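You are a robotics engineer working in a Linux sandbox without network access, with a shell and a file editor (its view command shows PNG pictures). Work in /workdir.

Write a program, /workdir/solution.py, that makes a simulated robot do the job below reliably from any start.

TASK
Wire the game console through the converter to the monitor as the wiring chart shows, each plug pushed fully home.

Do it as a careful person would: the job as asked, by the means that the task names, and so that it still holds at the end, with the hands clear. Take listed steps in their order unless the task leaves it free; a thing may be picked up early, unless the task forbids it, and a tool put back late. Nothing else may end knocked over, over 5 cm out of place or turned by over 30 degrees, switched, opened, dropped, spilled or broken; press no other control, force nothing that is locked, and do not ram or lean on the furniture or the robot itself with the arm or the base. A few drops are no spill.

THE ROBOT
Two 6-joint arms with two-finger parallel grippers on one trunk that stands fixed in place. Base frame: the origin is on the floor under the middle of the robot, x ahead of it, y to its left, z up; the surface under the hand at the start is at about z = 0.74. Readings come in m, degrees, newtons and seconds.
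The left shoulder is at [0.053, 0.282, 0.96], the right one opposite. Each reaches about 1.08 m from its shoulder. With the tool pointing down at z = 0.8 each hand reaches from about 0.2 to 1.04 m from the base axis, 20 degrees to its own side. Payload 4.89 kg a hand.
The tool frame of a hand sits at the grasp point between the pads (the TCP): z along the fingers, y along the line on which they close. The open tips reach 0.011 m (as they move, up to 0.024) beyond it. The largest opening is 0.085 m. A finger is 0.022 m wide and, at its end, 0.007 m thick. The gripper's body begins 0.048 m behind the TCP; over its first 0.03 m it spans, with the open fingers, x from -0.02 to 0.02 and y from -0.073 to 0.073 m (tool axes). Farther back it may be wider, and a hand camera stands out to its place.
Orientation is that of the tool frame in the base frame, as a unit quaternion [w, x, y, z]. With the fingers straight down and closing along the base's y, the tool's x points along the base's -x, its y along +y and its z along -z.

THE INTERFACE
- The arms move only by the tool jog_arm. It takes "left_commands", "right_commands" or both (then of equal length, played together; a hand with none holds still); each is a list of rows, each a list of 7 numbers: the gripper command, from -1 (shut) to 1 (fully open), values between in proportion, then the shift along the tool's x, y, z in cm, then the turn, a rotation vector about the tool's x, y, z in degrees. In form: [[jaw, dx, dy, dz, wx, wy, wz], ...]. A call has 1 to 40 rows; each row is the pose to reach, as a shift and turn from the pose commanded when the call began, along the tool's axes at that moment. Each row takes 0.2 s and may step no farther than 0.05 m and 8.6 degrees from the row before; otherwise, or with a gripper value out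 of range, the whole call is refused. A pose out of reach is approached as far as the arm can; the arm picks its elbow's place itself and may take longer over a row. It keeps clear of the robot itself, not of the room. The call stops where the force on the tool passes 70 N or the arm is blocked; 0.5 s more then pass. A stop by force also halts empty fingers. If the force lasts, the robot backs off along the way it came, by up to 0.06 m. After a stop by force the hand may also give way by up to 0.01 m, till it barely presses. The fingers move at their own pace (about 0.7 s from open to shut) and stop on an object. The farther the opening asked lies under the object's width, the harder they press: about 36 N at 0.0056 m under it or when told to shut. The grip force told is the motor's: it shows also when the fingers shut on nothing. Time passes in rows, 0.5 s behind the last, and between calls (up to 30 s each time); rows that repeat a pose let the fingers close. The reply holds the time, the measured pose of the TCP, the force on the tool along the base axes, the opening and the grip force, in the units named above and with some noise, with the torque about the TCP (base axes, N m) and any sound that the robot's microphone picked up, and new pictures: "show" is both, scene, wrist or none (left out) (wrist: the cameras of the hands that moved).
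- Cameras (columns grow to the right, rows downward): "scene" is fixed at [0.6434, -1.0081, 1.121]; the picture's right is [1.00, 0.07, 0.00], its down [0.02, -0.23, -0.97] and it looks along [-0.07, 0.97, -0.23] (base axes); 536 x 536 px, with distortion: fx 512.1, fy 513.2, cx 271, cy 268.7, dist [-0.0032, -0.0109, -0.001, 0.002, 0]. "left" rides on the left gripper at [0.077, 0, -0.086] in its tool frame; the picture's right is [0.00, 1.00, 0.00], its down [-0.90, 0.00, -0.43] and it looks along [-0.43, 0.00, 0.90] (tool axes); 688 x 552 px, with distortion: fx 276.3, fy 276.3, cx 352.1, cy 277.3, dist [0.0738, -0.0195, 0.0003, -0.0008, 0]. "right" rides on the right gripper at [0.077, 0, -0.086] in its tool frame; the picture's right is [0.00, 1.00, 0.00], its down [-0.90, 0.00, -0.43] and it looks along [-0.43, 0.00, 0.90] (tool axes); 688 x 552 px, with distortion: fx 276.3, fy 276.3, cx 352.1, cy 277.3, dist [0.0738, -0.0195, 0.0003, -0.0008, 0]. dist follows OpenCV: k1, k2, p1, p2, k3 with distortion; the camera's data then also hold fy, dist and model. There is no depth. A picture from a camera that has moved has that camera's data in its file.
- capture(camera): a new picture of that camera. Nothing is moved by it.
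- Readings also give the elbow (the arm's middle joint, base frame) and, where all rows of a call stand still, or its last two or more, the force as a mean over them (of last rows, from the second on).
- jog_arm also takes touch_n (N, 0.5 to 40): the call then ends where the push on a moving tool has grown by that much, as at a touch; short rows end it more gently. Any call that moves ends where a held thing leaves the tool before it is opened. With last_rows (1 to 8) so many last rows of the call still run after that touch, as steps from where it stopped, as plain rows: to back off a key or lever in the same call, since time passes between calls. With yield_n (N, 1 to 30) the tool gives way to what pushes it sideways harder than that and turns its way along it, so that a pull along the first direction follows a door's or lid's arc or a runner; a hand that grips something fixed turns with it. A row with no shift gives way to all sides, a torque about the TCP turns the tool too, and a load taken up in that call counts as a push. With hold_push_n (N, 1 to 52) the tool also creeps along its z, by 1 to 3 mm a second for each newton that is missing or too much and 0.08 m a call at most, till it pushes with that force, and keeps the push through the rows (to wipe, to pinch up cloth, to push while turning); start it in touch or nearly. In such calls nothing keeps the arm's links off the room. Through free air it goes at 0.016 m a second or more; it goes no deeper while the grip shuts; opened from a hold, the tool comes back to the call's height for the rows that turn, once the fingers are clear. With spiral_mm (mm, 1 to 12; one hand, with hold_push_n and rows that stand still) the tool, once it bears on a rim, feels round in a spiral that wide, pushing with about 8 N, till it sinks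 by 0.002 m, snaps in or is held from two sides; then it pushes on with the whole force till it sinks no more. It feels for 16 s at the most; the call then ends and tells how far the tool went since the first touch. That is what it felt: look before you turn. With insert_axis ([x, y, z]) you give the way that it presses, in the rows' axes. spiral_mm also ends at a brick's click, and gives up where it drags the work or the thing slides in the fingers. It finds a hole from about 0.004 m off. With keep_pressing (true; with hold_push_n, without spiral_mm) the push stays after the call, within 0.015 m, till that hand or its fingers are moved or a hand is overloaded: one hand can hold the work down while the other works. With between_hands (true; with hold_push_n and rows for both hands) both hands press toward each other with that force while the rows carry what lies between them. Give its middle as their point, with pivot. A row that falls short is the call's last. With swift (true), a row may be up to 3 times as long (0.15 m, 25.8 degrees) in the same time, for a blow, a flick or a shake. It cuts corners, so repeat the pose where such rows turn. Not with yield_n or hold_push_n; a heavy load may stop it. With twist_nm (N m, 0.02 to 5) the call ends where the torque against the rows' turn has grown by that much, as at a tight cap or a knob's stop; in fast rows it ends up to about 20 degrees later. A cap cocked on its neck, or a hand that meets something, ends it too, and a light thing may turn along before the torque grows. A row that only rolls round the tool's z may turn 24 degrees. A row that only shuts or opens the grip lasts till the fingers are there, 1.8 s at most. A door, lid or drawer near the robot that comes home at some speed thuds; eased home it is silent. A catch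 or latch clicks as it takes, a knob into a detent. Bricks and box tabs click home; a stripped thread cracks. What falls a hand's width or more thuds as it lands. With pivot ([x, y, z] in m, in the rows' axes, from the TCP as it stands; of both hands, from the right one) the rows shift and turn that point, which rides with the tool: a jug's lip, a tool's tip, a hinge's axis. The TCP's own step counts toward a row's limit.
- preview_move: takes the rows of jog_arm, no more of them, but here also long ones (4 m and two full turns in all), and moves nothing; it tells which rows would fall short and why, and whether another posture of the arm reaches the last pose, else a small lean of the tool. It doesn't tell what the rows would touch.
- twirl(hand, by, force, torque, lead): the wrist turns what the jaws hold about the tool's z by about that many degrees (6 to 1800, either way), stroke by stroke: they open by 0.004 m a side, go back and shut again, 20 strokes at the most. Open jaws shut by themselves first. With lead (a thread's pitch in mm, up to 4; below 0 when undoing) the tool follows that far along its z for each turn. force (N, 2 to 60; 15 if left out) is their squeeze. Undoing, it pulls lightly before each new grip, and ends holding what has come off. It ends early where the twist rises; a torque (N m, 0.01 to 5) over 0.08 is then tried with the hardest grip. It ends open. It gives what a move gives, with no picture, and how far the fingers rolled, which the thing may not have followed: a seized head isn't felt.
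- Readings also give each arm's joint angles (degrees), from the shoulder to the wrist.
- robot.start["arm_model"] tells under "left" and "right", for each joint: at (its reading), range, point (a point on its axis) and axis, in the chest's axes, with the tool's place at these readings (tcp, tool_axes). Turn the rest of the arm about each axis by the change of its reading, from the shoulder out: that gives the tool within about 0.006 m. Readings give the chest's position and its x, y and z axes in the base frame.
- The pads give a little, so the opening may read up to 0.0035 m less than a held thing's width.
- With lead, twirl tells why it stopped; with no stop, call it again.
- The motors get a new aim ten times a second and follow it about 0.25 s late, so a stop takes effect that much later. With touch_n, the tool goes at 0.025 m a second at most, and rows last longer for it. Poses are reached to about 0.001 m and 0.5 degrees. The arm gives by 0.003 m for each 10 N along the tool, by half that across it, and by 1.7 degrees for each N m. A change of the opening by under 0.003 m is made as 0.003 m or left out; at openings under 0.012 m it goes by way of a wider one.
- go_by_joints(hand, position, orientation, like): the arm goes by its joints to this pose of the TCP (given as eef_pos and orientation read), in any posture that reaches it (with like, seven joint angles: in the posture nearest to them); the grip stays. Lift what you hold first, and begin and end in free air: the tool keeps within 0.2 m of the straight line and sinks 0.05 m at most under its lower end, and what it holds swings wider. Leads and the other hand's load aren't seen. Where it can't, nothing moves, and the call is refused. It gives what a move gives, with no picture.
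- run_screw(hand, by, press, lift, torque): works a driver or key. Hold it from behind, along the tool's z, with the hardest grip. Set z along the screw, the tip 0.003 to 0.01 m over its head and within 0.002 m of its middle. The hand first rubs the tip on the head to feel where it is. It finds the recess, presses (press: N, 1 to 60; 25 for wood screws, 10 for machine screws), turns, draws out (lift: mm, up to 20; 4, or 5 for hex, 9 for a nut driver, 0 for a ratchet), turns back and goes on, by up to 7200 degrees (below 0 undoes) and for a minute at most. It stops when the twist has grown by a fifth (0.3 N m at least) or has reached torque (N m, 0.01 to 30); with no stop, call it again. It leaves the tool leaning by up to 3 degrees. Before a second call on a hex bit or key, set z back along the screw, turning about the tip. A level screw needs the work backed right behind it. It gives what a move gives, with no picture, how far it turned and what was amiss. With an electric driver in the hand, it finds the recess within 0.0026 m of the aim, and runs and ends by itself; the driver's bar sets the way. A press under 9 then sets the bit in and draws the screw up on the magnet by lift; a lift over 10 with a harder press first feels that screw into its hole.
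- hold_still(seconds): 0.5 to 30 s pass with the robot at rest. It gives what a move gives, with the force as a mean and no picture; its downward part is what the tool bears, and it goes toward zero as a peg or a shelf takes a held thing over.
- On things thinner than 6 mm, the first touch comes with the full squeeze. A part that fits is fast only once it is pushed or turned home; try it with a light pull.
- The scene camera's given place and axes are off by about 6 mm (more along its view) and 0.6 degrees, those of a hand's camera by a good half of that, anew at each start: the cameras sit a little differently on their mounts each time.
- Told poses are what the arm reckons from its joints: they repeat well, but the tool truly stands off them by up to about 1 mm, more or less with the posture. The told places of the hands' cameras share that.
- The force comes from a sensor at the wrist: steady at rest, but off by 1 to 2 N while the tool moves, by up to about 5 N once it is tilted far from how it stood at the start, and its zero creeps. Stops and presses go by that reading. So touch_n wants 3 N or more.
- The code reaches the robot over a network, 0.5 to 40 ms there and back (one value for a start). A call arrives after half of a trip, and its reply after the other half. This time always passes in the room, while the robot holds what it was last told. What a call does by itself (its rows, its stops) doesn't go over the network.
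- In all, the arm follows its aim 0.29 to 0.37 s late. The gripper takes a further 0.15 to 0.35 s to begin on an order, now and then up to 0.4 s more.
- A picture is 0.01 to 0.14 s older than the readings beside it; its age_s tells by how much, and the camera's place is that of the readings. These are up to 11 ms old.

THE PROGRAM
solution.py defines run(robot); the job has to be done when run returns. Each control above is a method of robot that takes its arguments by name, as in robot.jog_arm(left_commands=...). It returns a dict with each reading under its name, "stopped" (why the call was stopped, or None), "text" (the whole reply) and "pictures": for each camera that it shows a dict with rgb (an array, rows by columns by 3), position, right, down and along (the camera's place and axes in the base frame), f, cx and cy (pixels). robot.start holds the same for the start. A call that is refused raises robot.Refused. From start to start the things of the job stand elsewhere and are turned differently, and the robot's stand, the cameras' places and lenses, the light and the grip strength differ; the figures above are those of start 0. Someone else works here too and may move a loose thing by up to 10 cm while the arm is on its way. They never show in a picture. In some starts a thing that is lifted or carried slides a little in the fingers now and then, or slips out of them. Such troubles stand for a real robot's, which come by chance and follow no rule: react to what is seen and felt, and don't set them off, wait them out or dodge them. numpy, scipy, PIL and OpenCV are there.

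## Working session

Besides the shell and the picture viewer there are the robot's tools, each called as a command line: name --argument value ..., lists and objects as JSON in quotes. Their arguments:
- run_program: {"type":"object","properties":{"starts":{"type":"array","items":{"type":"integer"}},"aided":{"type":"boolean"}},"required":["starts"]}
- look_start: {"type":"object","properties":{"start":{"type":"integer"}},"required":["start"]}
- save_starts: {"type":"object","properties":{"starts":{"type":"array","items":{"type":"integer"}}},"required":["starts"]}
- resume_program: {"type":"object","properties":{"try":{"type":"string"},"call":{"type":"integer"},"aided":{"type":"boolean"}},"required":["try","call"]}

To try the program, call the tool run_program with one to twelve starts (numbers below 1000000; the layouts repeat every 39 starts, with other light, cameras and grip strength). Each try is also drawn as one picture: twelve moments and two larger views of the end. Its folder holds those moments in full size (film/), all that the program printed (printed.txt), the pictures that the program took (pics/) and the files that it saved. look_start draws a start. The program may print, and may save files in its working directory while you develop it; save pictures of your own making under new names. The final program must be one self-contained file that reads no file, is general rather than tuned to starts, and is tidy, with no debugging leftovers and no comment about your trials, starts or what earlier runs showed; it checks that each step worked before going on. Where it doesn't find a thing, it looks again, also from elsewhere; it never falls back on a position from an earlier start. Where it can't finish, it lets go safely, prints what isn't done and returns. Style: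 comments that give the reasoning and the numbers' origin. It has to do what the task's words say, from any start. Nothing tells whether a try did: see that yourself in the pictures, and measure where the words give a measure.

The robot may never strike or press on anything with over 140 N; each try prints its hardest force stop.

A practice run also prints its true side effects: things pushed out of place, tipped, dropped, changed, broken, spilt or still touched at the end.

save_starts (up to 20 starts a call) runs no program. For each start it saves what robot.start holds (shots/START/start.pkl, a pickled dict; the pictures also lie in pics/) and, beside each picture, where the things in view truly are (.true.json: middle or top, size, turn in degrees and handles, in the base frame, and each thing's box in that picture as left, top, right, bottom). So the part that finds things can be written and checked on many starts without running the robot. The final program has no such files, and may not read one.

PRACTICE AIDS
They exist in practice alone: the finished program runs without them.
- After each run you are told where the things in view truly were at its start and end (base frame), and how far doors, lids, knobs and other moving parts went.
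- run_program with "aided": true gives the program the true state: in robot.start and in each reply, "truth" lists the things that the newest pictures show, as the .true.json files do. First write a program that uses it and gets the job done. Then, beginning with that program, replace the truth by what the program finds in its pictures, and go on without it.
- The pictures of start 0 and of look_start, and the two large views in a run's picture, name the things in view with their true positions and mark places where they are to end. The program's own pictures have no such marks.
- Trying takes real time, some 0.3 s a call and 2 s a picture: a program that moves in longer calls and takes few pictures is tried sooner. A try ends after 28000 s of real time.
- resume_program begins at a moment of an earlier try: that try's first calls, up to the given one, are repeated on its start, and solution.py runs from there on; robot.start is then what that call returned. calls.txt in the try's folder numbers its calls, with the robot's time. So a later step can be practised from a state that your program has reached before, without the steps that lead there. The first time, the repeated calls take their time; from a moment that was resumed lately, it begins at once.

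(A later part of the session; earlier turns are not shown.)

View /workdir/view/a.png

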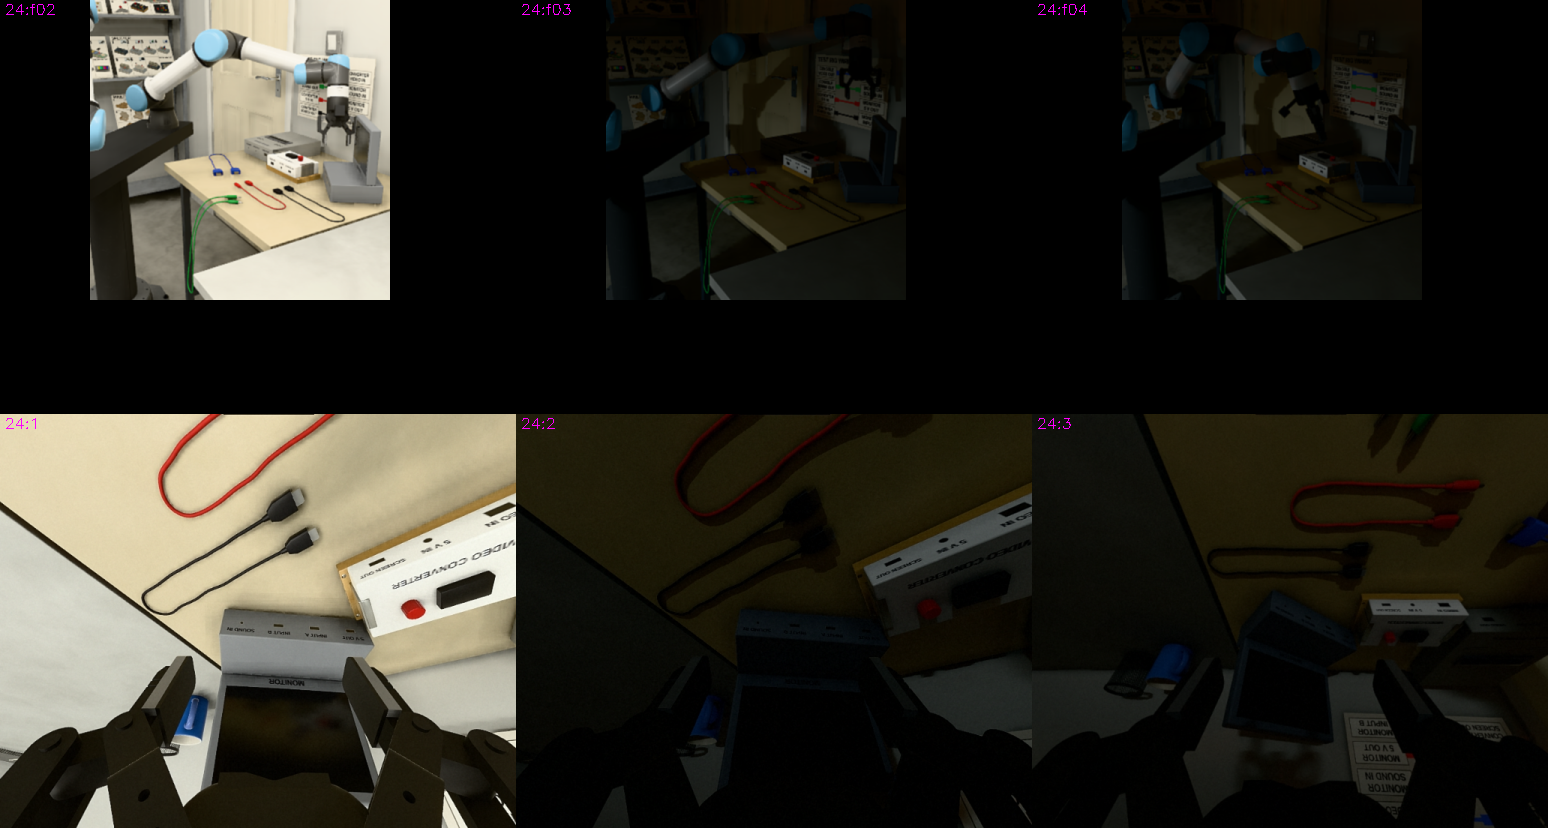

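```bash
cd /workdir; ls; wc -l src/*.py; cat src/p0_head.py src/p1_hand.py src/p2_things.py
```

```text
body.py
build.sh
lg
lib0.py
mv.py
pics
runs
shots
sol.py
solution.py
src
start0
tools
view
   71 src/dev.py
   60 src/p0_head.py
  160 src/p1_hand.py
  134 src/p2_things.py
  246 src/p3_see.py
  164 src/p4_arm.py
  565 src/p5_job.py
   18 src/x1.py
 1418 total
"""Wire the game console through the converter to the monitor.

Lengths are in millimetres and angles in degrees, in the robot's base frame
unless a comment says otherwise.
"""
import functools
from dataclasses import dataclass, replace

import cv2
import numpy as np
from PIL import Image, ImageDraw, ImageFont
from scipy import fft, ndimage, optimize
from scipy.spatial.transform import Rotation

TABLE = 740.0   # height of the bench top
UP = np.array([0.0, 0.0, 1.0])


# ------------------------------------------------------------------ geometry

def ahead(heading):
    """Level unit vector of a heading (0 is the base's x, 90 its y)."""
    return np.array([np.cos(np.radians(heading)), np.sin(np.radians(heading)), 0.0])


def bearing(vector):
    return np.degrees(np.arctan2(vector[1], vector[0]))


def wrap(angle):
    return (angle + 180.0) % 360.0 - 180.0


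def at_height(point, z):
    return np.array([point[0], point[1], z], float)


def turn(axes, angles):
    return Rotation.from_euler(axes, angles, degrees=True).as_matrix()


def lattice(*ranges):
    """All combinations of the given values, one to a row."""
    return np.stack(np.meshgrid(*ranges, indexing='ij'), -1).reshape(-1, len(ranges))


def disc(radius):
    size = 2 * int(round(radius)) + 1
    return cv2.getStructuringElement(cv2.MORPH_ELLIPSE, (size, size))


def sample(image, pixels, outside=0.0):
    """Values of a one-channel picture at (column, row) places."""
    return ndimage.map_coordinates(image, [pixels[..., 1], pixels[..., 0]],
                                   order=1, cval=outside)


def tempered(misfits, scale):
    """Misfits flattened beyond a scale, so that outliers do not pull a fit."""
    return np.sign(misfits) * scale * np.sqrt(np.log1p((misfits / scale) ** 2))


# ------------------------------------------------- the gripper and its camera

FULL_OPENING = 85.0


def tip_reach(opening):
    """How far the fingertips stand beyond the TCP: 24 when shut, less as they
    swing out on links of 57.15 that are upright at an opening of 9.8."""
    return 24.0 - 57.15 + np.sqrt(57.15 ** 2 - (opening / 2 - 4.9) ** 2)


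def gripper_parts(opening):
    """The gripper as convex parts, each an array of corners in the tool frame."""
    half, tip = opening / 2, tip_reach(opening)
    inner = np.array([half + 7.8, tip - 47.5])   # the finger's two hinges
    outer = inner + [17.9, -6.5]
    swing = np.radians(41.1) - np.arcsin((half - 4.9) / 57.15)
    elbow = [30.6 + 31.7 * np.cos(swing - 0.12), -86.6 + 31.7 * np.sin(swing - 0.12)]
    ring = np.array([ahead(a)[:2] for a in range(0, 360, 45)])

    def link(a, b, radius):
        return np.vstack([a + radius * ring, b + radius * ring])

    def slab(y0, y1, z0, z1):
        return lattice([y0, y1], [z0, z1])

    side = [(slab(half, half + 7.5, tip - 37.5, tip), 11),         # pad
            (slab(half + 7, half + 14, tip - 45, tip - 7), 7.5),   # finger's back
            (link(inner, outer, 8), 9),
            (link([12.7, -80], inner, 7.5), 17.5),
            (link(elbow, outer, 8), 13.5),
            (slab(0, 15, -90, -49), 11.5),                         # palm
            (np.array([[0, -55], [15, -56], [38, -72], [38, -90], [0, -90]]), 19)]
    return [np.array([[x, sign * y, z] for y, z in outline for x in (-depth, depth)], float)
            for outline, depth in side for sign in (1, -1)]


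class Camera:
    """A lens at a place; its axes are the picture's right, down and along."""

    def __init__(self, picture, place, axes):
        self.place, self.axes = place, axes
        self.matrix = np.array([[picture['f'], 0, picture['cx']],
                                [0, picture.get('fy', picture['f']), picture['cy']],
                                [0, 0, 1]])
        self.distortion = np.array(picture.get('dist', np.zeros(5)), float)
        self.shape = picture['rgb'].shape[:2]

    def project(self, points):
        """Pixels of points; those behind or far beside the lens land far outside."""
        seen = (points - self.place) @ self.axes
        depth = np.maximum(seen[..., 2], 1.0)
        x, y = seen[..., 0] / depth, seen[..., 1] / depth
        k1, k2, p1, p2, k3 = self.distortion
        r2 = np.minimum(x * x + y * y, 3.0)   # the polynomial holds to the corners only
        gain = 1 + r2 * (k1 + r2 * (k2 + r2 * k3))
        u = x * gain + 2 * p1 * x * y + p2 * (r2 + 2 * x * x)
        v = y * gain + 2 * p2 * x * y + p1 * (r2 + 2 * y * y)
        return np.stack([u, v], -1) * np.diag(self.matrix)[:2] + self.matrix[:2, 2]

    def on_level(self, pixels, z):
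        """Where the rays of pixels meet the level plane at height z."""
        flat = cv2.undistortPoints(np.asarray(pixels, float).reshape(-1, 1, 2),
                                   self.matrix, self.distortion).reshape(-1, 2)
        rays = np.c_[flat, np.ones(len(flat))] @ self.axes.T
        return self.place + rays * ((z - self.place[2]) / np.minimum(rays[:, 2:], -1e-3))

    def resample(self, image, points):
        """The picture's values at a two-dimensional grid of points."""
        pixels = np.clip(self.project(points), -9, 9999).astype(np.float32)
        return cv2.remap(image, pixels, None, cv2.INTER_LINEAR)

    def cover(self, parts):
        """Mask of the pixels that convex parts cover."""
        mask = np.zeros(self.shape, np.uint8)
        for corners in parts:
            pixels = np.clip(self.project(corners), -4000, 4000).astype(np.int32)
            cv2.fillConvexPoly(mask, cv2.convexHull(pixels), 1)
        return mask


# Straight edges of the open gripper's outline as its camera sees it (tool frame,
# side of positive y): the pad's end, its lower and its far edge, and two
# edges of the palm. The background lies to the right of each as it runs.
OUTLINE = np.array([[[11.0, 48.0, 7.2], [11.0, 43.0, 7.2]],
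                    [[7.0, 42.45, 10.15], [-6.0, 42.45, 10.15]],
                    [[-10.65, 42.5, 5.0], [-10.65, 42.5, -22.0]],
                    [[11.0, 13.5, -49.35], [11.0, 8.5, -49.35]],
                    [[10.95, 6.3, -49.72], [10.86, 1.3, -51.02]]])
MOUNT_PLACE = np.array([76.8, 0.0, -86.2])   # the camera's nominal place and axes
MOUNT_AXES = turn('zy', [90, -25.48])


def calibrate_mount(pictures):
    """The camera's true place and axes in the tool frame, from pictures with
    the fingers open. The told ones are off by some 3 mm, twice what a socket
    forgives; the gripper's own outline fixes them to a few tenths."""
    points, tangents = [], []
    for (start, end), count in zip(OUTLINE, (5, 8, 14, 8, 8)):
        for mirror in (np.array([1, 1, 1]), np.array([1, -1, 1])):
            steps = (np.arange(count)[:, None] + 0.5) / count
            points.append((start + steps * (end - start)) * mirror)
            tangents.append(np.tile((end - start) * mirror * mirror[1], (count, 1)))
    points, tangents = np.vstack(points), np.vstack(tangents)

    def mounted(error):
        twist = Rotation.from_rotvec(error[3:6], degrees=True).as_matrix()
        return Camera(pictures[0], MOUNT_PLACE + error[:3], MOUNT_AXES @ twist)

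    camera = mounted(np.zeros(6))
    along = camera.project(points + 0.01 * tangents) - camera.project(points)
    outward = along[:, ::-1] * [-1, 1] / np.linalg.norm(along, axis=1)[:, None]
    greys = [ndimage.gaussian_filter(p['rgb'].mean(2), 0.7) for p in pictures]

    # First the shift with the best dark-to-bright step all round the outline.
    shifts = lattice(np.arange(-8, 8.1, 0.8), np.arange(-6.4, 6.5, 0.8), np.arange(-11, 11.1, 1.0))
    pixels = camera.project(points - shifts[:, None])
    contrast = 0
    for grey in greys:
        soft = ndimage.gaussian_filter(np.sqrt(grey), 1.2)
        step = sample(soft, pixels + 3 * outward) - sample(soft, pixels - 3 * outward)
        contrast = contrast + np.clip(step, -1, 3).sum(1)
    error = np.r_[shifts[np.argmax(contrast)], np.zeros(4)]

    # Then all six freedoms, and a seventh for blur that fattens the outline.
    spread = np.array([2.4, 1.8, 3.5, 0.22, 0.22, 0.22, 0.2])
    for reach in (5.0, 3.5, 2.0):
        pixels = mounted(error).project(points)
        offsets = np.arange(-reach, reach + 0.01, 0.25)
        lines = pixels[:, None] + offsets[:, None] * outward[:, None]
        edges, weights = [], []
        for grey in greys:
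            slope = sample(grey, lines + outward[:, None]) - sample(grey, lines - outward[:, None])
            peak, height = slope.argmax(1), slope.max(1)
            crest = np.maximum(slope - height[:, None] / 2, 0) * (abs(offsets - offsets[peak, None]) < 2)
            edges.append(pixels + outward * (crest @ offsets / (crest.sum(1) + 1e-9))[:, None])
            weights.append((height > 18) & (peak > 0) & (peak < len(offsets) - 1))
        edges, weights = np.array(edges), np.array(weights) / (0.2 * np.sqrt(len(greys)))

        def misfit(trial):
            gaps = ((edges - mounted(trial).project(points)) * outward).sum(-1) - trial[6]
            return np.r_[(tempered(gaps, 0.5) * weights).ravel(), trial / spread]

        error = optimize.least_squares(misfit, error).x
    camera = mounted(error)
    return camera.place, camera.axes


class View(Camera):
    """A picture of a hand camera, placed by the tool's pose and the mount."""

    def __init__(self, picture, tcp, tool_axes, mount, opening):
        super().__init__(picture, tcp + tool_axes @ mount[0], tool_axes @ mount[1])
        self.tcp, self.tool_axes, self.opening = tcp, tool_axes, opening
        self.rgb = picture['rgb'].astype(np.float32)
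        own = self.cover([tcp + part @ tool_axes.T for part in gripper_parts(opening)])
        self.clear = cv2.dilate(own, disc(3)) == 0   # where the hand is not in the way
        self.colours = lead_colours(self.rgb, self.clear)


# ----------------------------------------------------------------- the things

@dataclass(frozen=True)
class Kind:
    """A kind of plug. Its frame sits in the middle of the body's front face,
    with x towards the metal tip."""
    name: str
    colour: str
    width: float
    height: float
    straight: float    # length of the body with parallel sides
    length: float      # of the whole body, which tapers behind that
    tail: float        # width at the body's rear end
    tip: float         # length of the metal tip
    mouth: tuple       # width and height of the socket that takes it
    round: bool = False

    def section(self, x, width, height):
        if self.round or width < 8:
            corners = np.array([ahead(a)[:2] for a in range(0, 360, 30)])
        else:   # flat bodies have bevelled edges
            corners = np.vstack([lattice([-1, 1], [-0.7, 0.7]), lattice([-0.88, 0.88], [-1, 1])])
        return np.c_[np.full(len(corners), x), corners * [width / 2, height / 2]]

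    def parts(self):
        """The body and the sleeve round the cord, as convex parts."""
        body = [self.section(0, self.width, self.height),
                self.section(-self.straight, self.width, self.height),
                self.section(-self.length, self.tail, 0.75 * self.height)]
        sleeve = [self.section(-self.length, 6.5, 6.5), self.section(-self.length - 12, 4, 4)]
        return [np.vstack(body), np.vstack(sleeve)]


VIDEO = Kind('video', 'blue', 34, 15, 26, 37, 20, 6.5, (17.5, 8.5))
JACK = Kind('sound', 'green', 11.3, 11.3, 24, 30, 8.5, 13.7, (4, 4), round=True)
BARREL = Kind('round power', 'red', 11.3, 11.3, 24, 30, 8.5, 9, (6.3, 6.3), round=True)
USB = Kind('flat power', 'red', 17, 10, 21.5, 30.5, 9.5, 8.5, (12.5, 5))
SCREEN = Kind('screen', 'black', 21, 11, 21.5, 30.5, 12, 8.3, (14.7, 5))
KINDS = (VIDEO, JACK, BARREL, USB, SCREEN)
COLOURS = ('blue', 'green', 'red', 'black')


@dataclass(frozen=True)
class Socket:
    label: str
    offset: float        # to the right of the front's middle
    label_width: float
    kind: Kind


@dataclass(frozen=True)
class Model:
    """A device: the sockets on its front and the boxes that it fills, each as
    (left, right, front, back, top) from the middle of the front's foot."""
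    name: str
    sockets: tuple
    boxes: tuple


SOCKET_HEIGHT, LABEL_HEIGHT, LETTER_SIZE = 34.3, 48.5, 5.6   # above the bench
CONSOLE = Model('console', (Socket('PHONES', -62.3, 34.3, JACK),
                            Socket('SOUND OUT', -8.0, 44.2, JACK),
                            Socket('VIDEO OUT', 56.0, 44.0, VIDEO)),
                ((-100, 100, 0, 250, 69),))
CONVERTER = Model('converter', (Socket('VIDEO IN', -50.2, 35.5, VIDEO),
                                Socket('5 V IN', 5.7, 22.7, BARREL),
                                Socket('SCREEN OUT', 53.7, 44.2, SCREEN)),
                  ((-85, 85, 0, 101, 63), (-35, 50, 45, 82, 80), (-97, 97, -2, 112, 12)))
MONITOR = Model('monitor', (Socket('5 V OUT', -84.0, 32.0, USB),
                            Socket('INPUT A', -28.0, 32.6, SCREEN),
                            Socket('INPUT B', 28.0, 32.6, SCREEN),
                            Socket('SOUND IN', 84.0, 39.0, JACK)),
                ((-114, 114, 0, 150, 62), (-114, 114, 90, 150, 226)))
MODELS = (CONSOLE, CONVERTER, MONITOR)
# The converter is screwed to the bench; the bench's edges as such a box from it.
BENCH = Model('bench', (), ((-355, 385, -305, 335, 30),))

# The wiring chart, a row for each lead.
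CHART = {'blue': ((CONSOLE, 'VIDEO OUT'), (CONVERTER, 'VIDEO IN')),
         'green': ((CONSOLE, 'SOUND OUT'), (MONITOR, 'SOUND IN')),
         'red': ((CONVERTER, '5 V IN'), (MONITOR, '5 V OUT')),
         'black': ((CONVERTER, 'SCREEN OUT'), (MONITOR, 'INPUT B'))}


@dataclass(eq=False)
class Device:
    """Where a device stands: the middle of its front's foot, and the heading
    in which plugs go in."""
    model: Model
    origin: np.ndarray
    heading: float
    score: float = 0.0   # how well the front matched when last seen
    shown: float = 0.0   # and how much of it was in view

    def point(self, right, height, depth=0.0):
        axes = np.array([ahead(self.heading - 90), UP, ahead(self.heading)])
        return self.origin + np.stack(np.broadcast_arrays(right, height, depth), -1) @ axes

    def mouth(self, socket):
        return self.point(socket.offset, SOCKET_HEIGHT)

    def parts(self, margin=0.0):
        corners = [lattice([left - margin, right + margin], [0, top + margin], [front - margin, back + margin])
                   for left, right, front, back, top in self.model.boxes]
        return [self.point(*c.T) for c in corners]

    def distance(self, points):
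        """How far points lie from the device (0 inside it)."""
        local = (points - self.origin) @ np.array([ahead(self.heading - 90), ahead(self.heading), UP]).T
        gaps = [np.maximum(np.maximum([left, front, -1e3] - local, local - [right, back, top]), 0)
                for left, right, front, back, top in self.model.boxes]
        return np.linalg.norm(gaps, axis=-1).min(0)


@dataclass(eq=False)
class Plug:
    """Where a plug is: the middle of its body's front face and its heading."""
    kind: Kind
    front: np.ndarray
    heading: float
    score: float = 0.0

    def point(self, forward, left=0.0):
        axes = np.array([ahead(self.heading), ahead(self.heading + 90)])
        return self.front + np.stack(np.broadcast_arrays(forward, left), -1) @ axes

    @property
    def middle(self):
        return self.point(-self.kind.length / 2)

    def parts(self):
        return [self.front + part @ turn('z', self.heading).T for part in self.kind.parts()]
```

```bash
cd /workdir; cat src/p3_see.py
```

```text
# ------------------------------------------------------------ finding devices

FACE_GRAIN = 0.25                      # a drawn front has pixels of this size
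FACE_TOP, FACE_BOTTOM = 55.0, 26.0     # and spans these heights


def face_reach(model):
    return max(abs(s.offset) + s.label_width / 2 for s in model.sockets) + 4


@functools.lru_cache
def drawn_face(model):
    """The front as it should look, 1 for ink: each socket with its label above."""
    reach = face_reach(model)
    face = Image.new('L', (round(2 * reach / FACE_GRAIN), round((FACE_TOP - FACE_BOTTOM) / FACE_GRAIN)))
    font = ImageFont.load_default(60)

    def box(offset, height, size):
        return [round(v / FACE_GRAIN) for v in (reach + offset - size[0] / 2, FACE_TOP - height - size[1] / 2, *size)]

    for socket in model.sockets:
        words = Image.new('L', (600, 100))
        ImageDraw.Draw(words).text((10, 10), socket.label, 255, font, stroke_width=1.5)
        x, y, w, h = box(socket.offset, LABEL_HEIGHT, (socket.label_width, LETTER_SIZE))
        face.paste(words.crop(words.getbbox()).resize((w, h)), (x, y))
        x, y, w, h = box(socket.offset, SOCKET_HEIGHT, socket.kind.mouth)
        draw = ImageDraw.Draw(face)
        (draw.ellipse if socket.kind.round else draw.rectangle)((x, y, x + w - 1, y + h - 1), 200)
    return np.asarray(face, np.float32) / 255


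def face_samples(model, step, blur):
    """Offsets and heights of a grid on the front, and the blurred ink there."""
    reach = face_reach(model)
    right, height = np.meshgrid(np.arange(-reach + 1, reach - 1, step[0]),
                                np.arange(FACE_TOP - 1, FACE_BOTTOM + 1, -step[1]))
    soft = ndimage.gaussian_filter(drawn_face(model), np.array(blur)[::-1] / FACE_GRAIN)
    return right, height, sample(soft, np.stack([reach + right, FACE_TOP - height], -1) / FACE_GRAIN - 0.5)


def ink(view, hidden, size):
    """How much darker than its surroundings each pixel is, for marks up to size
    pixels thick, and where that can be told: not on the hand, a lead or what is hidden."""
    grey = view.rgb.mean(2)
    paper = cv2.morphologyEx(cv2.GaussianBlur(grey, (0, 0), 1), cv2.MORPH_CLOSE, disc(size / 2))
    tinted = (sum(view.colours[c] for c in COLOURS[:3]) > 0.5).astype(np.uint8)
    known = (view.clear & ~hidden & (cv2.dilate(tinted, disc(1)) == 0)).astype(np.float32)
    return np.clip(1 - grey / (paper + 1), 0, 0.7) * known, known


def fit_device(view, hidden, device, taken):
    """Shift and turn a device until its drawn front matches the picture best.
    The score is their correlation; taken are the sockets that plugs hide."""
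    offset = device.point(0, LABEL_HEIGHT) - view.place
    pixel = np.linalg.norm(offset) / view.matrix[0, 0]
    facing = offset @ ahead(device.heading) / np.linalg.norm(offset)
    if facing < 0.2:
        return replace(device, score=0.0)
    marks, known = ink(view, hidden, 11 / pixel + 2)

    def moved(change):
        return replace(device, origin=device.point(change[0], 0, change[1]), heading=device.heading + change[2])

    change = np.zeros(3)
    for blur, stride in ((1.6, 1.5), (0.5, 0.4)):
        across = np.hypot(blur, 0.7 * pixel)
        right, height, wanted = face_samples(device.model, (across, 1.0), (across, across / facing))
        soft = cv2.GaussianBlur(marks, (0, 0), blur / pixel)
        free = np.ones(right.shape, bool)
        for socket in taken:
            free &= (abs(right - socket.offset) > socket.kind.width / 2 + 10) | (height > LABEL_HEIGHT - 4)
        weight = free * sample(known, view.project(moved(change).point(right, height)))
        shown = (weight * wanted).sum() / (free * wanted).sum()
        if shown < 0.15:
            return replace(device, score=0.0)
        weight /= weight.sum()
        wanted = wanted - (weight * wanted).sum()

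        def mismatch(trial):
            seen = sample(soft, view.project(moved(trial).point(right, height)))
            seen -= (weight * seen).sum()
            return -(weight * seen * wanted).sum() / np.sqrt(
                ((weight * seen ** 2).sum() + 0.01 ** 2) * (weight * wanted ** 2).sum())

        best = optimize.minimize(mismatch, change, method='Nelder-Mead', options={
            'initial_simplex': change + stride * np.vstack([np.zeros(3), np.eye(3)]), 'xatol': 0.03, 'fatol': 1e-3})
        change = best.x
    return replace(moved(change), score=-best.fun, shown=shown)


def search_devices(view, hidden, models, centre, radius, headings, taken):
    """The best match of each model's front within a radius of a place and at
    the given headings. For each height on a front, the picture's ink is laid
    on the level plane of that height; a front is then a row in all these maps."""
    grain, rise = 2.0, 3.0
    pixel = np.linalg.norm(at_height(centre, TABLE) - view.place) / view.matrix[0, 0]
    marks = cv2.GaussianBlur(ink(view, hidden, 12 / pixel + 2)[0], (0, 0), 1.2 / pixel)
    half = int((radius + 120) / grain)
    steps = np.arange(-half, half + 1) * grain
    level = at_height(centre, TABLE) + np.dstack([*np.meshgrid(steps, steps), np.zeros((len(steps),) * 2)])
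    faces = {model: face_samples(model, (grain, rise), (1.8, 2.2)) for model in models}
    maps = [view.resample(marks, level + height * UP) for height in faces[models[0]][1][:, 0]]
    size = cv2.getOptimalDFTSize(len(steps))
    within = np.hypot(*np.meshgrid(steps, steps)) <= radius
    found = {model: [] for model in models}
    for heading in headings:
        axes = np.array([ahead(heading - 90), ahead(heading)])[:, :2].T
        warp = np.c_[axes, half - axes @ [half, half]]
        rows = np.array([cv2.warpAffine(m, warp, m.shape, flags=cv2.INTER_LINEAR | cv2.WARP_INVERSE_MAP) for m in maps])
        spectrum, mean, power = fft.rfft(rows, size), rows.mean(0), (rows ** 2).mean(0)
        for model, (right, _, wanted) in faces.items():
            wanted = (wanted - wanted.mean()) / (wanted.std() * wanted.size)
            count = wanted.shape[1]
            match = fft.irfft(np.einsum('hyk,hk->yk', spectrum, fft.rfft(wanted, size).conj()), size)
            match = np.roll(match, count // 2, 1)[:, :len(steps)]
            spread = cv2.blur(power, (count, 1)) - cv2.blur(mean, (count, 1)) ** 2
            match = within * match / np.sqrt(np.maximum(spread, 0) + 0.012 ** 2)
            row, column = np.unravel_index(match.argmax(), match.shape)
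            origin = (at_height(centre, TABLE) + steps[row] * ahead(heading)
                      + (steps[column] - right[0, count // 2]) * ahead(heading - 90))
            found[model].append(Device(model, origin, heading, match[row, column]))
    best = {}
    for model, guesses in found.items():
        rivals = []
        for guess in sorted(guesses, key=lambda d: -d.score):
            if len(rivals) < 3 and all(np.linalg.norm(guess.origin - d.origin) > 15 for d in rivals):
                rivals.append(guess)
        best[model] = max((fit_device(view, hidden, d, taken[model]) for d in rivals),
                          key=lambda d: d.score * min(1.0, 0.4 + d.shown))
    return best


# -------------------------------------------------------------- finding plugs

def ramp(values, low, high):
    return np.clip((values - low) / (high - low), 0, 1)


def lead_colours(rgb, clear):
    """How surely each pixel shows a lead of each colour, from 0 to 1.
    Tints are log ratios to the bench, the commonest thing in view, which
    takes out the camera's colour cast; each ramp lies midway between two classes."""
    smooth = cv2.GaussianBlur(rgb, (0, 0), 0.6) + 12   # keeps grain in the dark from reading as tint
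    grey = smooth.mean(2)
    bench = np.median(smooth[clear & (grey > np.percentile(grey[clear], 40))], axis=0)
    red, green, blue = np.log(smooth / bench).transpose(2, 0, 1)
    cool, leafy = blue - red, green - (red + blue) / 2
    shares = {'blue': ramp(cool, 0.45, 0.75) * ramp(leafy, 0.35, 0.2),
              'green': ramp(leafy, 0.15, 0.4) * ramp(green - red, 0.1, 0.3),
              'red': ramp(red - green, 0.35, 0.7)}
    # Shadows on the bench get as dark as the sheen on a black plug, but are warmer.
    small = cv2.resize(grey, None, fx=0.25, fy=0.25, interpolation=cv2.INTER_AREA)
    around = cv2.resize(cv2.morphologyEx(small, cv2.MORPH_CLOSE, disc(10)), grey.shape[::-1])
    limit = 0.36 + 0.24 * ramp(cool, -0.15, 0.12)
    tinted = cv2.dilate(np.minimum(2 * sum(shares.values()), 1), disc(1))
    shares['black'] = ramp(grey / around - limit, 0.06, -0.06) * (1 - tinted)
    return {colour: (share * clear).astype(np.float32) for colour, share in shares.items()}


def evidence(view, colour, hidden):
    """+1 where a pixel has a lead's colour, -1 where it has not, and 0 where
    that cannot be told: behind the hand, a device or another lead."""
    others = sum(view.colours[c] for c in COLOURS if c != colour and c != 'black')
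    others = cv2.dilate(np.minimum(others, 1), disc(1))
    own = view.colours[colour]
    return ((own - (1 - own) * (1 - others)) * (view.clear & ~hidden)).astype(np.float32)


def match_outline(view, signs, parts, slack):
    """Slide the outline of a plug's parts over the evidence by up to slack mm.
    Returns the best score (1 if the outline is filled and nothing of that
    colour lies round it) and the shift in pixels."""
    body = parts[0].mean(0)
    pixel = (body - view.place) @ view.axes[:, 2] / view.matrix[0, 0]
    if pixel < 0.1:
        return -1.0, np.zeros(2)
    rim, play = int(np.ceil(2.5 / pixel)), int(np.ceil(slack / pixel))
    hulls = [cv2.convexHull(view.project(part).astype(np.float32))[:, 0] for part in parts]
    low = np.floor(np.vstack(hulls).min(0)) - rim
    size = (np.ceil(np.vstack(hulls).max(0)) + rim + 1 - low).astype(int)
    if size.max() > 400:
        return -1.0, np.zeros(2)
    layers = []
    for hull in hulls:   # drawn four times too fine, for smooth edges
        fine = np.zeros(4 * size[::-1], np.uint8)
        cv2.fillConvexPoly(fine, np.round((hull - low) * 4 + 1.5).astype(np.int32), 255)
        layers.append(cv2.resize(fine, size, interpolation=cv2.INTER_AREA) / np.float32(255))
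    inside = np.maximum(*layers)
    around = np.maximum(cv2.dilate(layers[0], disc(rim)) - inside, 0)
    pattern = (inside / inside.sum() - around / around.sum()) / 2
    patch = cv2.warpAffine(signs, np.c_[np.eye(2), play - low], size + 2 * play, flags=cv2.INTER_NEAREST)
    scores = cv2.matchTemplate(patch, pattern, cv2.TM_CCORR)
    crest = np.maximum(scores - scores.max() + 0.04, 0)
    return scores.max(), np.array(ndimage.center_of_mass(crest))[::-1] - play


def fit_plug(view, signs, plug, turns, slack):
    """The best match of a plug among turns about its middle, within slack mm."""
    results = []
    for angle in turns:
        trial = replace(plug, heading=wrap(plug.heading + angle))
        trial.front = plug.middle + plug.kind.length / 2 * ahead(trial.heading)
        trial.score, shift = match_outline(view, signs, trial.parts(), slack)
        trial.front += view.on_level(view.project(plug.middle) + shift, plug.front[2])[0] - plug.middle
        results.append(trial)
    return max(results, key=lambda p: p.score)


def distinct(plugs):
    """The plugs, the clearest first, without those that are a clearer one over again."""
    kept = []
    for plug in sorted(plugs, key=lambda p: -p.score):
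        if all(p.kind.colour != plug.kind.colour or np.linalg.norm(p.middle - plug.middle) > 0.9 * p.kind.width
               for p in kept):
            kept.append(plug)
    return kept


def find_plugs(view, hidden):
    """The plugs that lie on the bench in a picture, the clearest first. A plug
    is a stretch of a lead's colour that is much wider than the cord."""
    grain = 2.0
    steps = np.arange(-500, 500, grain)
    level = at_height(view.place, TABLE + 6) + np.dstack([*np.meshgrid(steps, steps), np.zeros((len(steps),) * 2)])
    plugs = []
    for colour in COLOURS:
        signs = evidence(view, colour, hidden)
        dense = cv2.GaussianBlur(view.resample(view.colours[colour] * ~hidden, level), (0, 0), 4 / grain)
        for _ in range(7):
            spot = np.unravel_index(dense.argmax(), dense.shape)
            if dense[spot] < 0.5:
                break
            fits = []
            for kind in (k for k in KINDS if k.colour == colour):
                plug = Plug(kind, at_height(level[spot], TABLE + kind.height / 2) + [kind.length / 2, 0, 0], 0.0)
                plug = fit_plug(view, signs, plug, np.arange(0, 360, 15), 14)
                plug = fit_plug(view, signs, plug, (-8, -4, 0, 4, 8, 172, 176, 180, 184, 188), 5)
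                fits.append(fit_plug(view, signs, plug, np.arange(-3, 3.1, 1), 2))
            plug = max(fits, key=lambda p: p.score)
            dense[np.linalg.norm(level - level[spot], axis=-1) < 14] = 0
            if plug.score > 0.5:
                dense[np.linalg.norm(level - plug.middle, axis=-1) < max(plug.kind.width, 25) * 0.7] = 0
                plugs.append(plug)
    return distinct(plugs)
```

```bash
cd /workdir; cat src/p4_arm.py src/dev.py
```

```text
# ------------------------------------------------------------------- the arms

FLIP = np.diag([-1.0, 1.0, -1.0])
GIVE = 0.3   # mm that the arm gives way for each newton


@dataclass(frozen=True, eq=False)
class Pose:
    """A pose of the tool. At lean 0 the fingers point down, the camera is behind
    them and a held plug points along the heading; a lean swings the fingertips
    ahead. Headings are not wrapped, since the wrist has an end stop."""
    place: np.ndarray
    heading: float
    lean: float = 0.0
    roll: float = 0.0

    @property
    def axes(self):
        return turn('ZYX', [self.heading, -self.lean, self.roll]) @ FLIP

    def moved(self, forward=0.0, left=0.0, up=0.0):
        shift = forward * ahead(self.heading) + left * ahead(self.heading + 90) + up * UP
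        return replace(self, place=self.place + shift)

    def at_least(self, height):
        """The same pose, raised if the TCP is less than this high above the bench."""
        return replace(self, place=at_height(self.place, max(self.place[2], TABLE + height)))

    def towards(self, other, share):
        return Pose(*((1 - share) * a + share * b for a, b in zip(vars(self).values(), vars(other).values())))

    def angle_to(self, other):
        return np.linalg.norm([self.heading - other.heading, self.lean - other.lean, self.roll - other.roll])


class Arm:
    """One arm: its readings, its reach and its moves."""

    def __init__(self, robot, side):
        self.robot, self.side = robot, side
        model = robot.start['arm_model'][side]
        chest, chest_axes = 1000 * np.array(robot.start['chest position']), np.array(robot.start['chest axes'])
        self.rest = np.array(model['at'])
        self.limits = np.array(model['range'])
        self.pivots = chest + 1000 * np.array(model['point']) @ chest_axes
        self.shafts = np.array(model['axis']) @ chest_axes
        self.base = self.pivots[0]
        self.pose = Pose(self.base, 0.0)
        self.read(robot.start)
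        self.first_pose = self.aim = self.pose
        self.arrivals = 1   # how many readings the estimate of the aim rests on
        self.jaw = 1.0
        self.mount, self.open_pictures = None, [robot.start['pictures'][side]]

    def read(self, reply):
        self.reply = reply
        axes = Rotation.from_quat(np.roll(reply[self.side + '_orientation'], -1)).as_matrix()
        heading, pitch, roll = Rotation.from_matrix(axes @ FLIP).as_euler('ZYX', degrees=True)
        self.pose = Pose(1000 * np.array(reply[self.side + '_eef_pos']),
                         self.pose.heading + wrap(heading - self.pose.heading), -pitch, roll)
        self.force = np.array(reply[self.side + '_force'])
        self.opening = 1000 * reply[self.side + '_grip_width']
        self.snapped = 'snap' in str(reply.get('heard'))

    def unwrapped(self, pose):
        """The same pose with the heading that is nearest the middle of the wrist's range."""
        middle = bearing(pose.place - self.base)
        return replace(pose, heading=middle + wrap(pose.heading - middle))

    def near(self, pose):
        """The same pose with the heading that takes the least turn from here."""
        return replace(pose, heading=self.aim.heading + wrap(pose.heading - self.aim.heading))

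    def joint_places(self, pose):
        """Where the joints are with the tool at a pose, or None if the arm does
        not get there with some bend left in the elbow and some play in each joint."""
        def chain(angles):
            steps = Rotation.from_rotvec(self.shafts * (angles - self.rest)[:, None], degrees=True).as_matrix()
            axes, shift, places = np.eye(3), np.zeros(3), []
            for pivot, step in zip(self.pivots, steps):
                places.append(axes @ pivot + shift)
                axes = axes @ step
                shift = places[-1] - axes @ pivot
            return np.array(places), axes @ self.first_pose.place + shift, axes @ self.first_pose.axes

        def miss(angles):
            _, place, axes = chain(angles)
            return np.r_[place - pose.place, 100 * (axes - wanted).ravel()]

        wanted = pose.axes
        swing = wrap(bearing(pose.place - self.base) - bearing(self.first_pose.place - self.base))
        guess = self.rest.copy()
        guess[0] += swing * self.shafts[0, 2]
        guess[6] += (pose.heading - self.first_pose.heading - swing) * self.shafts[6, 2]
        solution = optimize.least_squares(miss, guess, method='lm', xtol=1e-4, max_nfev=300)
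        play = np.minimum(solution.x - self.limits[:, 0], self.limits[:, 1] - solution.x)
        if np.linalg.norm(solution.fun) > 1 or (np.delete(play, 2) < 2).any() or solution.x[3] < 18:
            return None
        return chain(solution.x)[0]

    def move(self, *poses, step=45.0, opening=None, **options):
        """Go through poses in rows of 0.2 s that are step mm and 8 degrees long at
        most. Returns False if the move was stopped."""
        if opening is not None:
            self.jaw = float(np.clip(2 * opening / FULL_OPENING - 1, -1, 1))
        path, start = [], self.aim
        for end in poses:
            count = np.ceil(max(np.linalg.norm(end.place - start.place) / step, start.angle_to(end) / 7.5) - 0.01)
            path += [start.towards(end, share) for share in np.arange(1, count + 1) / count]
            start = end
        while path:
            count = 1   # a call takes 40 rows, and its turns must stay under half a circle
            while count < min(len(path), 39) and self.aim.angle_to(path[count]) < 170:
                count += 1
            self.jog(path[:count] + [path[count - 1]], **options)
            path = path[count:]
            if self.reply['stopped']:
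                return False
        return True

    def jog(self, poses, **options):
        """One call. Its rows count from the arm's aim, which is not told. Each
        arrival in free air shows the aim to within a millimetre, so they are averaged."""
        axes, goal = self.aim.axes, poses[-1]
        rows = [[self.jaw, *((pose.place - self.aim.place) @ axes / 10).tolist(),
                 *Rotation.from_matrix(axes.T @ pose.axes).as_rotvec(degrees=True).tolist()] for pose in poses]
        self.read(self.robot.jog_arm(**{self.side + '_commands': rows}, **options))
        load = np.linalg.norm(self.force)
        if (self.reply['stopped'] or 'hold_push_n' in options or goal.angle_to(self.pose) > 3
                or np.linalg.norm(goal.place - self.pose.place) > 3 + GIVE * load):
            goal, self.arrivals = self.pose, 1
        elif load < 4 and goal is not self.aim:
            self.arrivals = min(self.arrivals + 1, 4)
            goal = goal.towards(self.pose, 1 / self.arrivals)
        self.aim = goal

    def grip(self, opening):
        """Only work the fingers; such a row lasts until they are there."""
        self.jaw = float(np.clip(2 * opening / FULL_OPENING - 1, -1, 1))
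        self.jog([self.aim])

    def look(self):
        """A picture at rest. The first ones with open fingers also calibrate the camera."""
        self.jog([self.aim] * 2, show='wrist')
        picture = self.reply['pictures'][self.side]
        fresh = self.opening > FULL_OPENING - 0.5 and len(self.open_pictures) < 4
        if fresh:
            self.open_pictures.append(picture)
        if fresh or self.mount is None:
            self.mount = calibrate_mount(self.open_pictures)
        return View(picture, self.pose.place, self.pose.axes, self.mount, self.opening)


@functools.lru_cache
def hand_points(opening):
    """Points all over the hand in the tool frame: the gripper, the camera's
    housing, the box opposite it and the wrist above them."""
    parts = gripper_parts(opening) + [lattice([40, 100], [-22, 22], [-120, -85]),
                                      lattice([-55, -30], [-20, 20], [-125, -88]),
                                      lattice([-40, 40], [-40, 40], [-290, -100])]
    points = np.vstack([(part[:, None] + part[None]).reshape(-1, 3) / 2 for part in parts])
    return points[np.unique(np.round(points / 5), axis=0, return_index=True)[1]]


# ---- development hooks (not part of the final program)
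import pickle as _pk, sys as _sys, traceback as _tb
_LOG = open('log.txt', 'w'); _V = []; _N = [0]; _T = [0]
_print = print
def log(*a):
    _print(f'[{_N[0]} t{_T[0]:.0f}]', *a, file=_LOG, flush=True)
def print(*a):
    log('PRINT', *a); _print(*a)
def _r(x, n=1): return np.round(np.asarray(x, float), n).tolist()
def _f(x):
    if isinstance(x, Pose): return f'P{_r(x.place)} h{x.heading:.1f} l{x.lean:.1f}'
    if isinstance(x, Plug): return f'<{x.kind.name} {_r(x.front[:2])} h{x.heading:.0f} s{x.score:.2f}>'
    if isinstance(x, Device): return f'<{x.model.name} {_r(x.origin[:2])} h{x.heading:.1f} s{x.score:.2f} v{x.shown:.2f}>'
    if isinstance(x, Hold): return f'H({x.kind.name} l{x.lean} {_r(x.front)})'
    if isinstance(x, View): return f'view{getattr(x, "n", "")}'
    if isinstance(x, Arm): return x.side
    if isinstance(x, (Kind, Model)): return x.name
    if isinstance(x, Socket): return x.label
    if isinstance(x, Wiring): return ''
    if isinstance(x, dict): return ' '.join(_f(v) for v in x.values())
    if isinstance(x, list) and x and isinstance(x[0], np.ndarray): return ''
    if isinstance(x, list) and x and isinstance(x[0], Device): return _f((x[0], x[-1]))
    if isinstance(x, (list, tuple, set)): return '(' + ' '.join(_f(v) for v in x) + ')'
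    if isinstance(x, np.ndarray): return str(_r(x)) if x.size < 7 else 'arr'
    if isinstance(x, (float, np.floating)): return f'{x:.2f}'
    return str(x)
def _wrap(owner, name, args=True):
    g = globals()
    f = g.get(name) if owner is None else getattr(owner, name, None)
    if f is None: return
    def w(*a, **k):
        r = f(*a, **k); log(name, _f(a) if args else '', '->', _f(r)); return r
    if owner is None: g[name] = w
    else: setattr(owner, name, w)
for _n in 'choose_plug plan inspect landing pick offset press_home note_plugs drag_clear put_back aim_at slide_path'.split(): _wrap(Wiring, _n, _n in ('choose_plug', 'offset'))
_wrap(None, 'search_devices', False)
_refit = Wiring.refit
def _refit2(self, view, model, held=()):
    b = self.devices[model]; r = _refit(self, view, model, held); log('refit', _f(b), '->', r, _f(self.devices[model])); return r
Wiring.refit = _refit2
_jog = Arm.jog
def _jog2(self, rows, **o):
    _jog(self, rows, **o); r = self.reply; _N[0] += 1; _T[0] = r['t']
    f = self.force @ turn('z', self.pose.heading)
    log('  jog', self.side[0], len(rows), {k: (_r(v, 2) if not isinstance(v, str) else v) for k, v in o.items()} or '', _f(self.pose), 'F', _r(f), 'w', _r(self.opening), (r['stopped'] or '').split('): ', 1)[-1][:70],
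        {k: v for k, v in r.items() if not k.startswith(('left', 'right', 'chest', 'stop')) and k not in ('t', 'text', 'stopped', 'pictures', 'truth')} or '')
    if 'spiral_mm' in o: log(r['text'].split('chest axes')[-1].split('\n', 1)[-1])
Arm.jog = _jog2
_look = Arm.look
_JOB = [None]
def _look2(self):
    v = _look(self); v.n = len(_V); pic = self.reply['pictures'][self.side]; J = _JOB[0]
    cv2.imwrite(f'v{v.n:03d}.png', pic['rgb'][..., ::-1])
    _V.append(dict(pic={k: x for k, x in pic.items() if k != 'rgb'}, tcp=v.tcp, axes=v.tool_axes, mount=self.mount, w=v.opening, call=_N[0], by=_sys._getframe(1).f_code.co_name,
                   side=self.side, pose=tuple(vars(self.pose).values()), truth=self.reply.get('truth'),
                   devices=[(d.model.name, d.origin, d.heading) for d in J.devices.values()], seated=[str(p) for p in J.seated]))
    _pk.dump(_V, open('views.pkl', 'wb')); log('VIEW', v.n, _V[-1]['by'])
    return v
Arm.look = _look2
_init = Wiring.__init__
def _init2(self, robot):
    _init(self, robot); _JOB[0] = self
Wiring.__init__ = _init2
_run = run
def run(robot):
    try: _run(robot)
    except Exception:
        log(_tb.format_exc()); _print(_tb.format_exc()[-600:])
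    _print('t', _T[0], 'seated', len(_JOB[0].seated))
```

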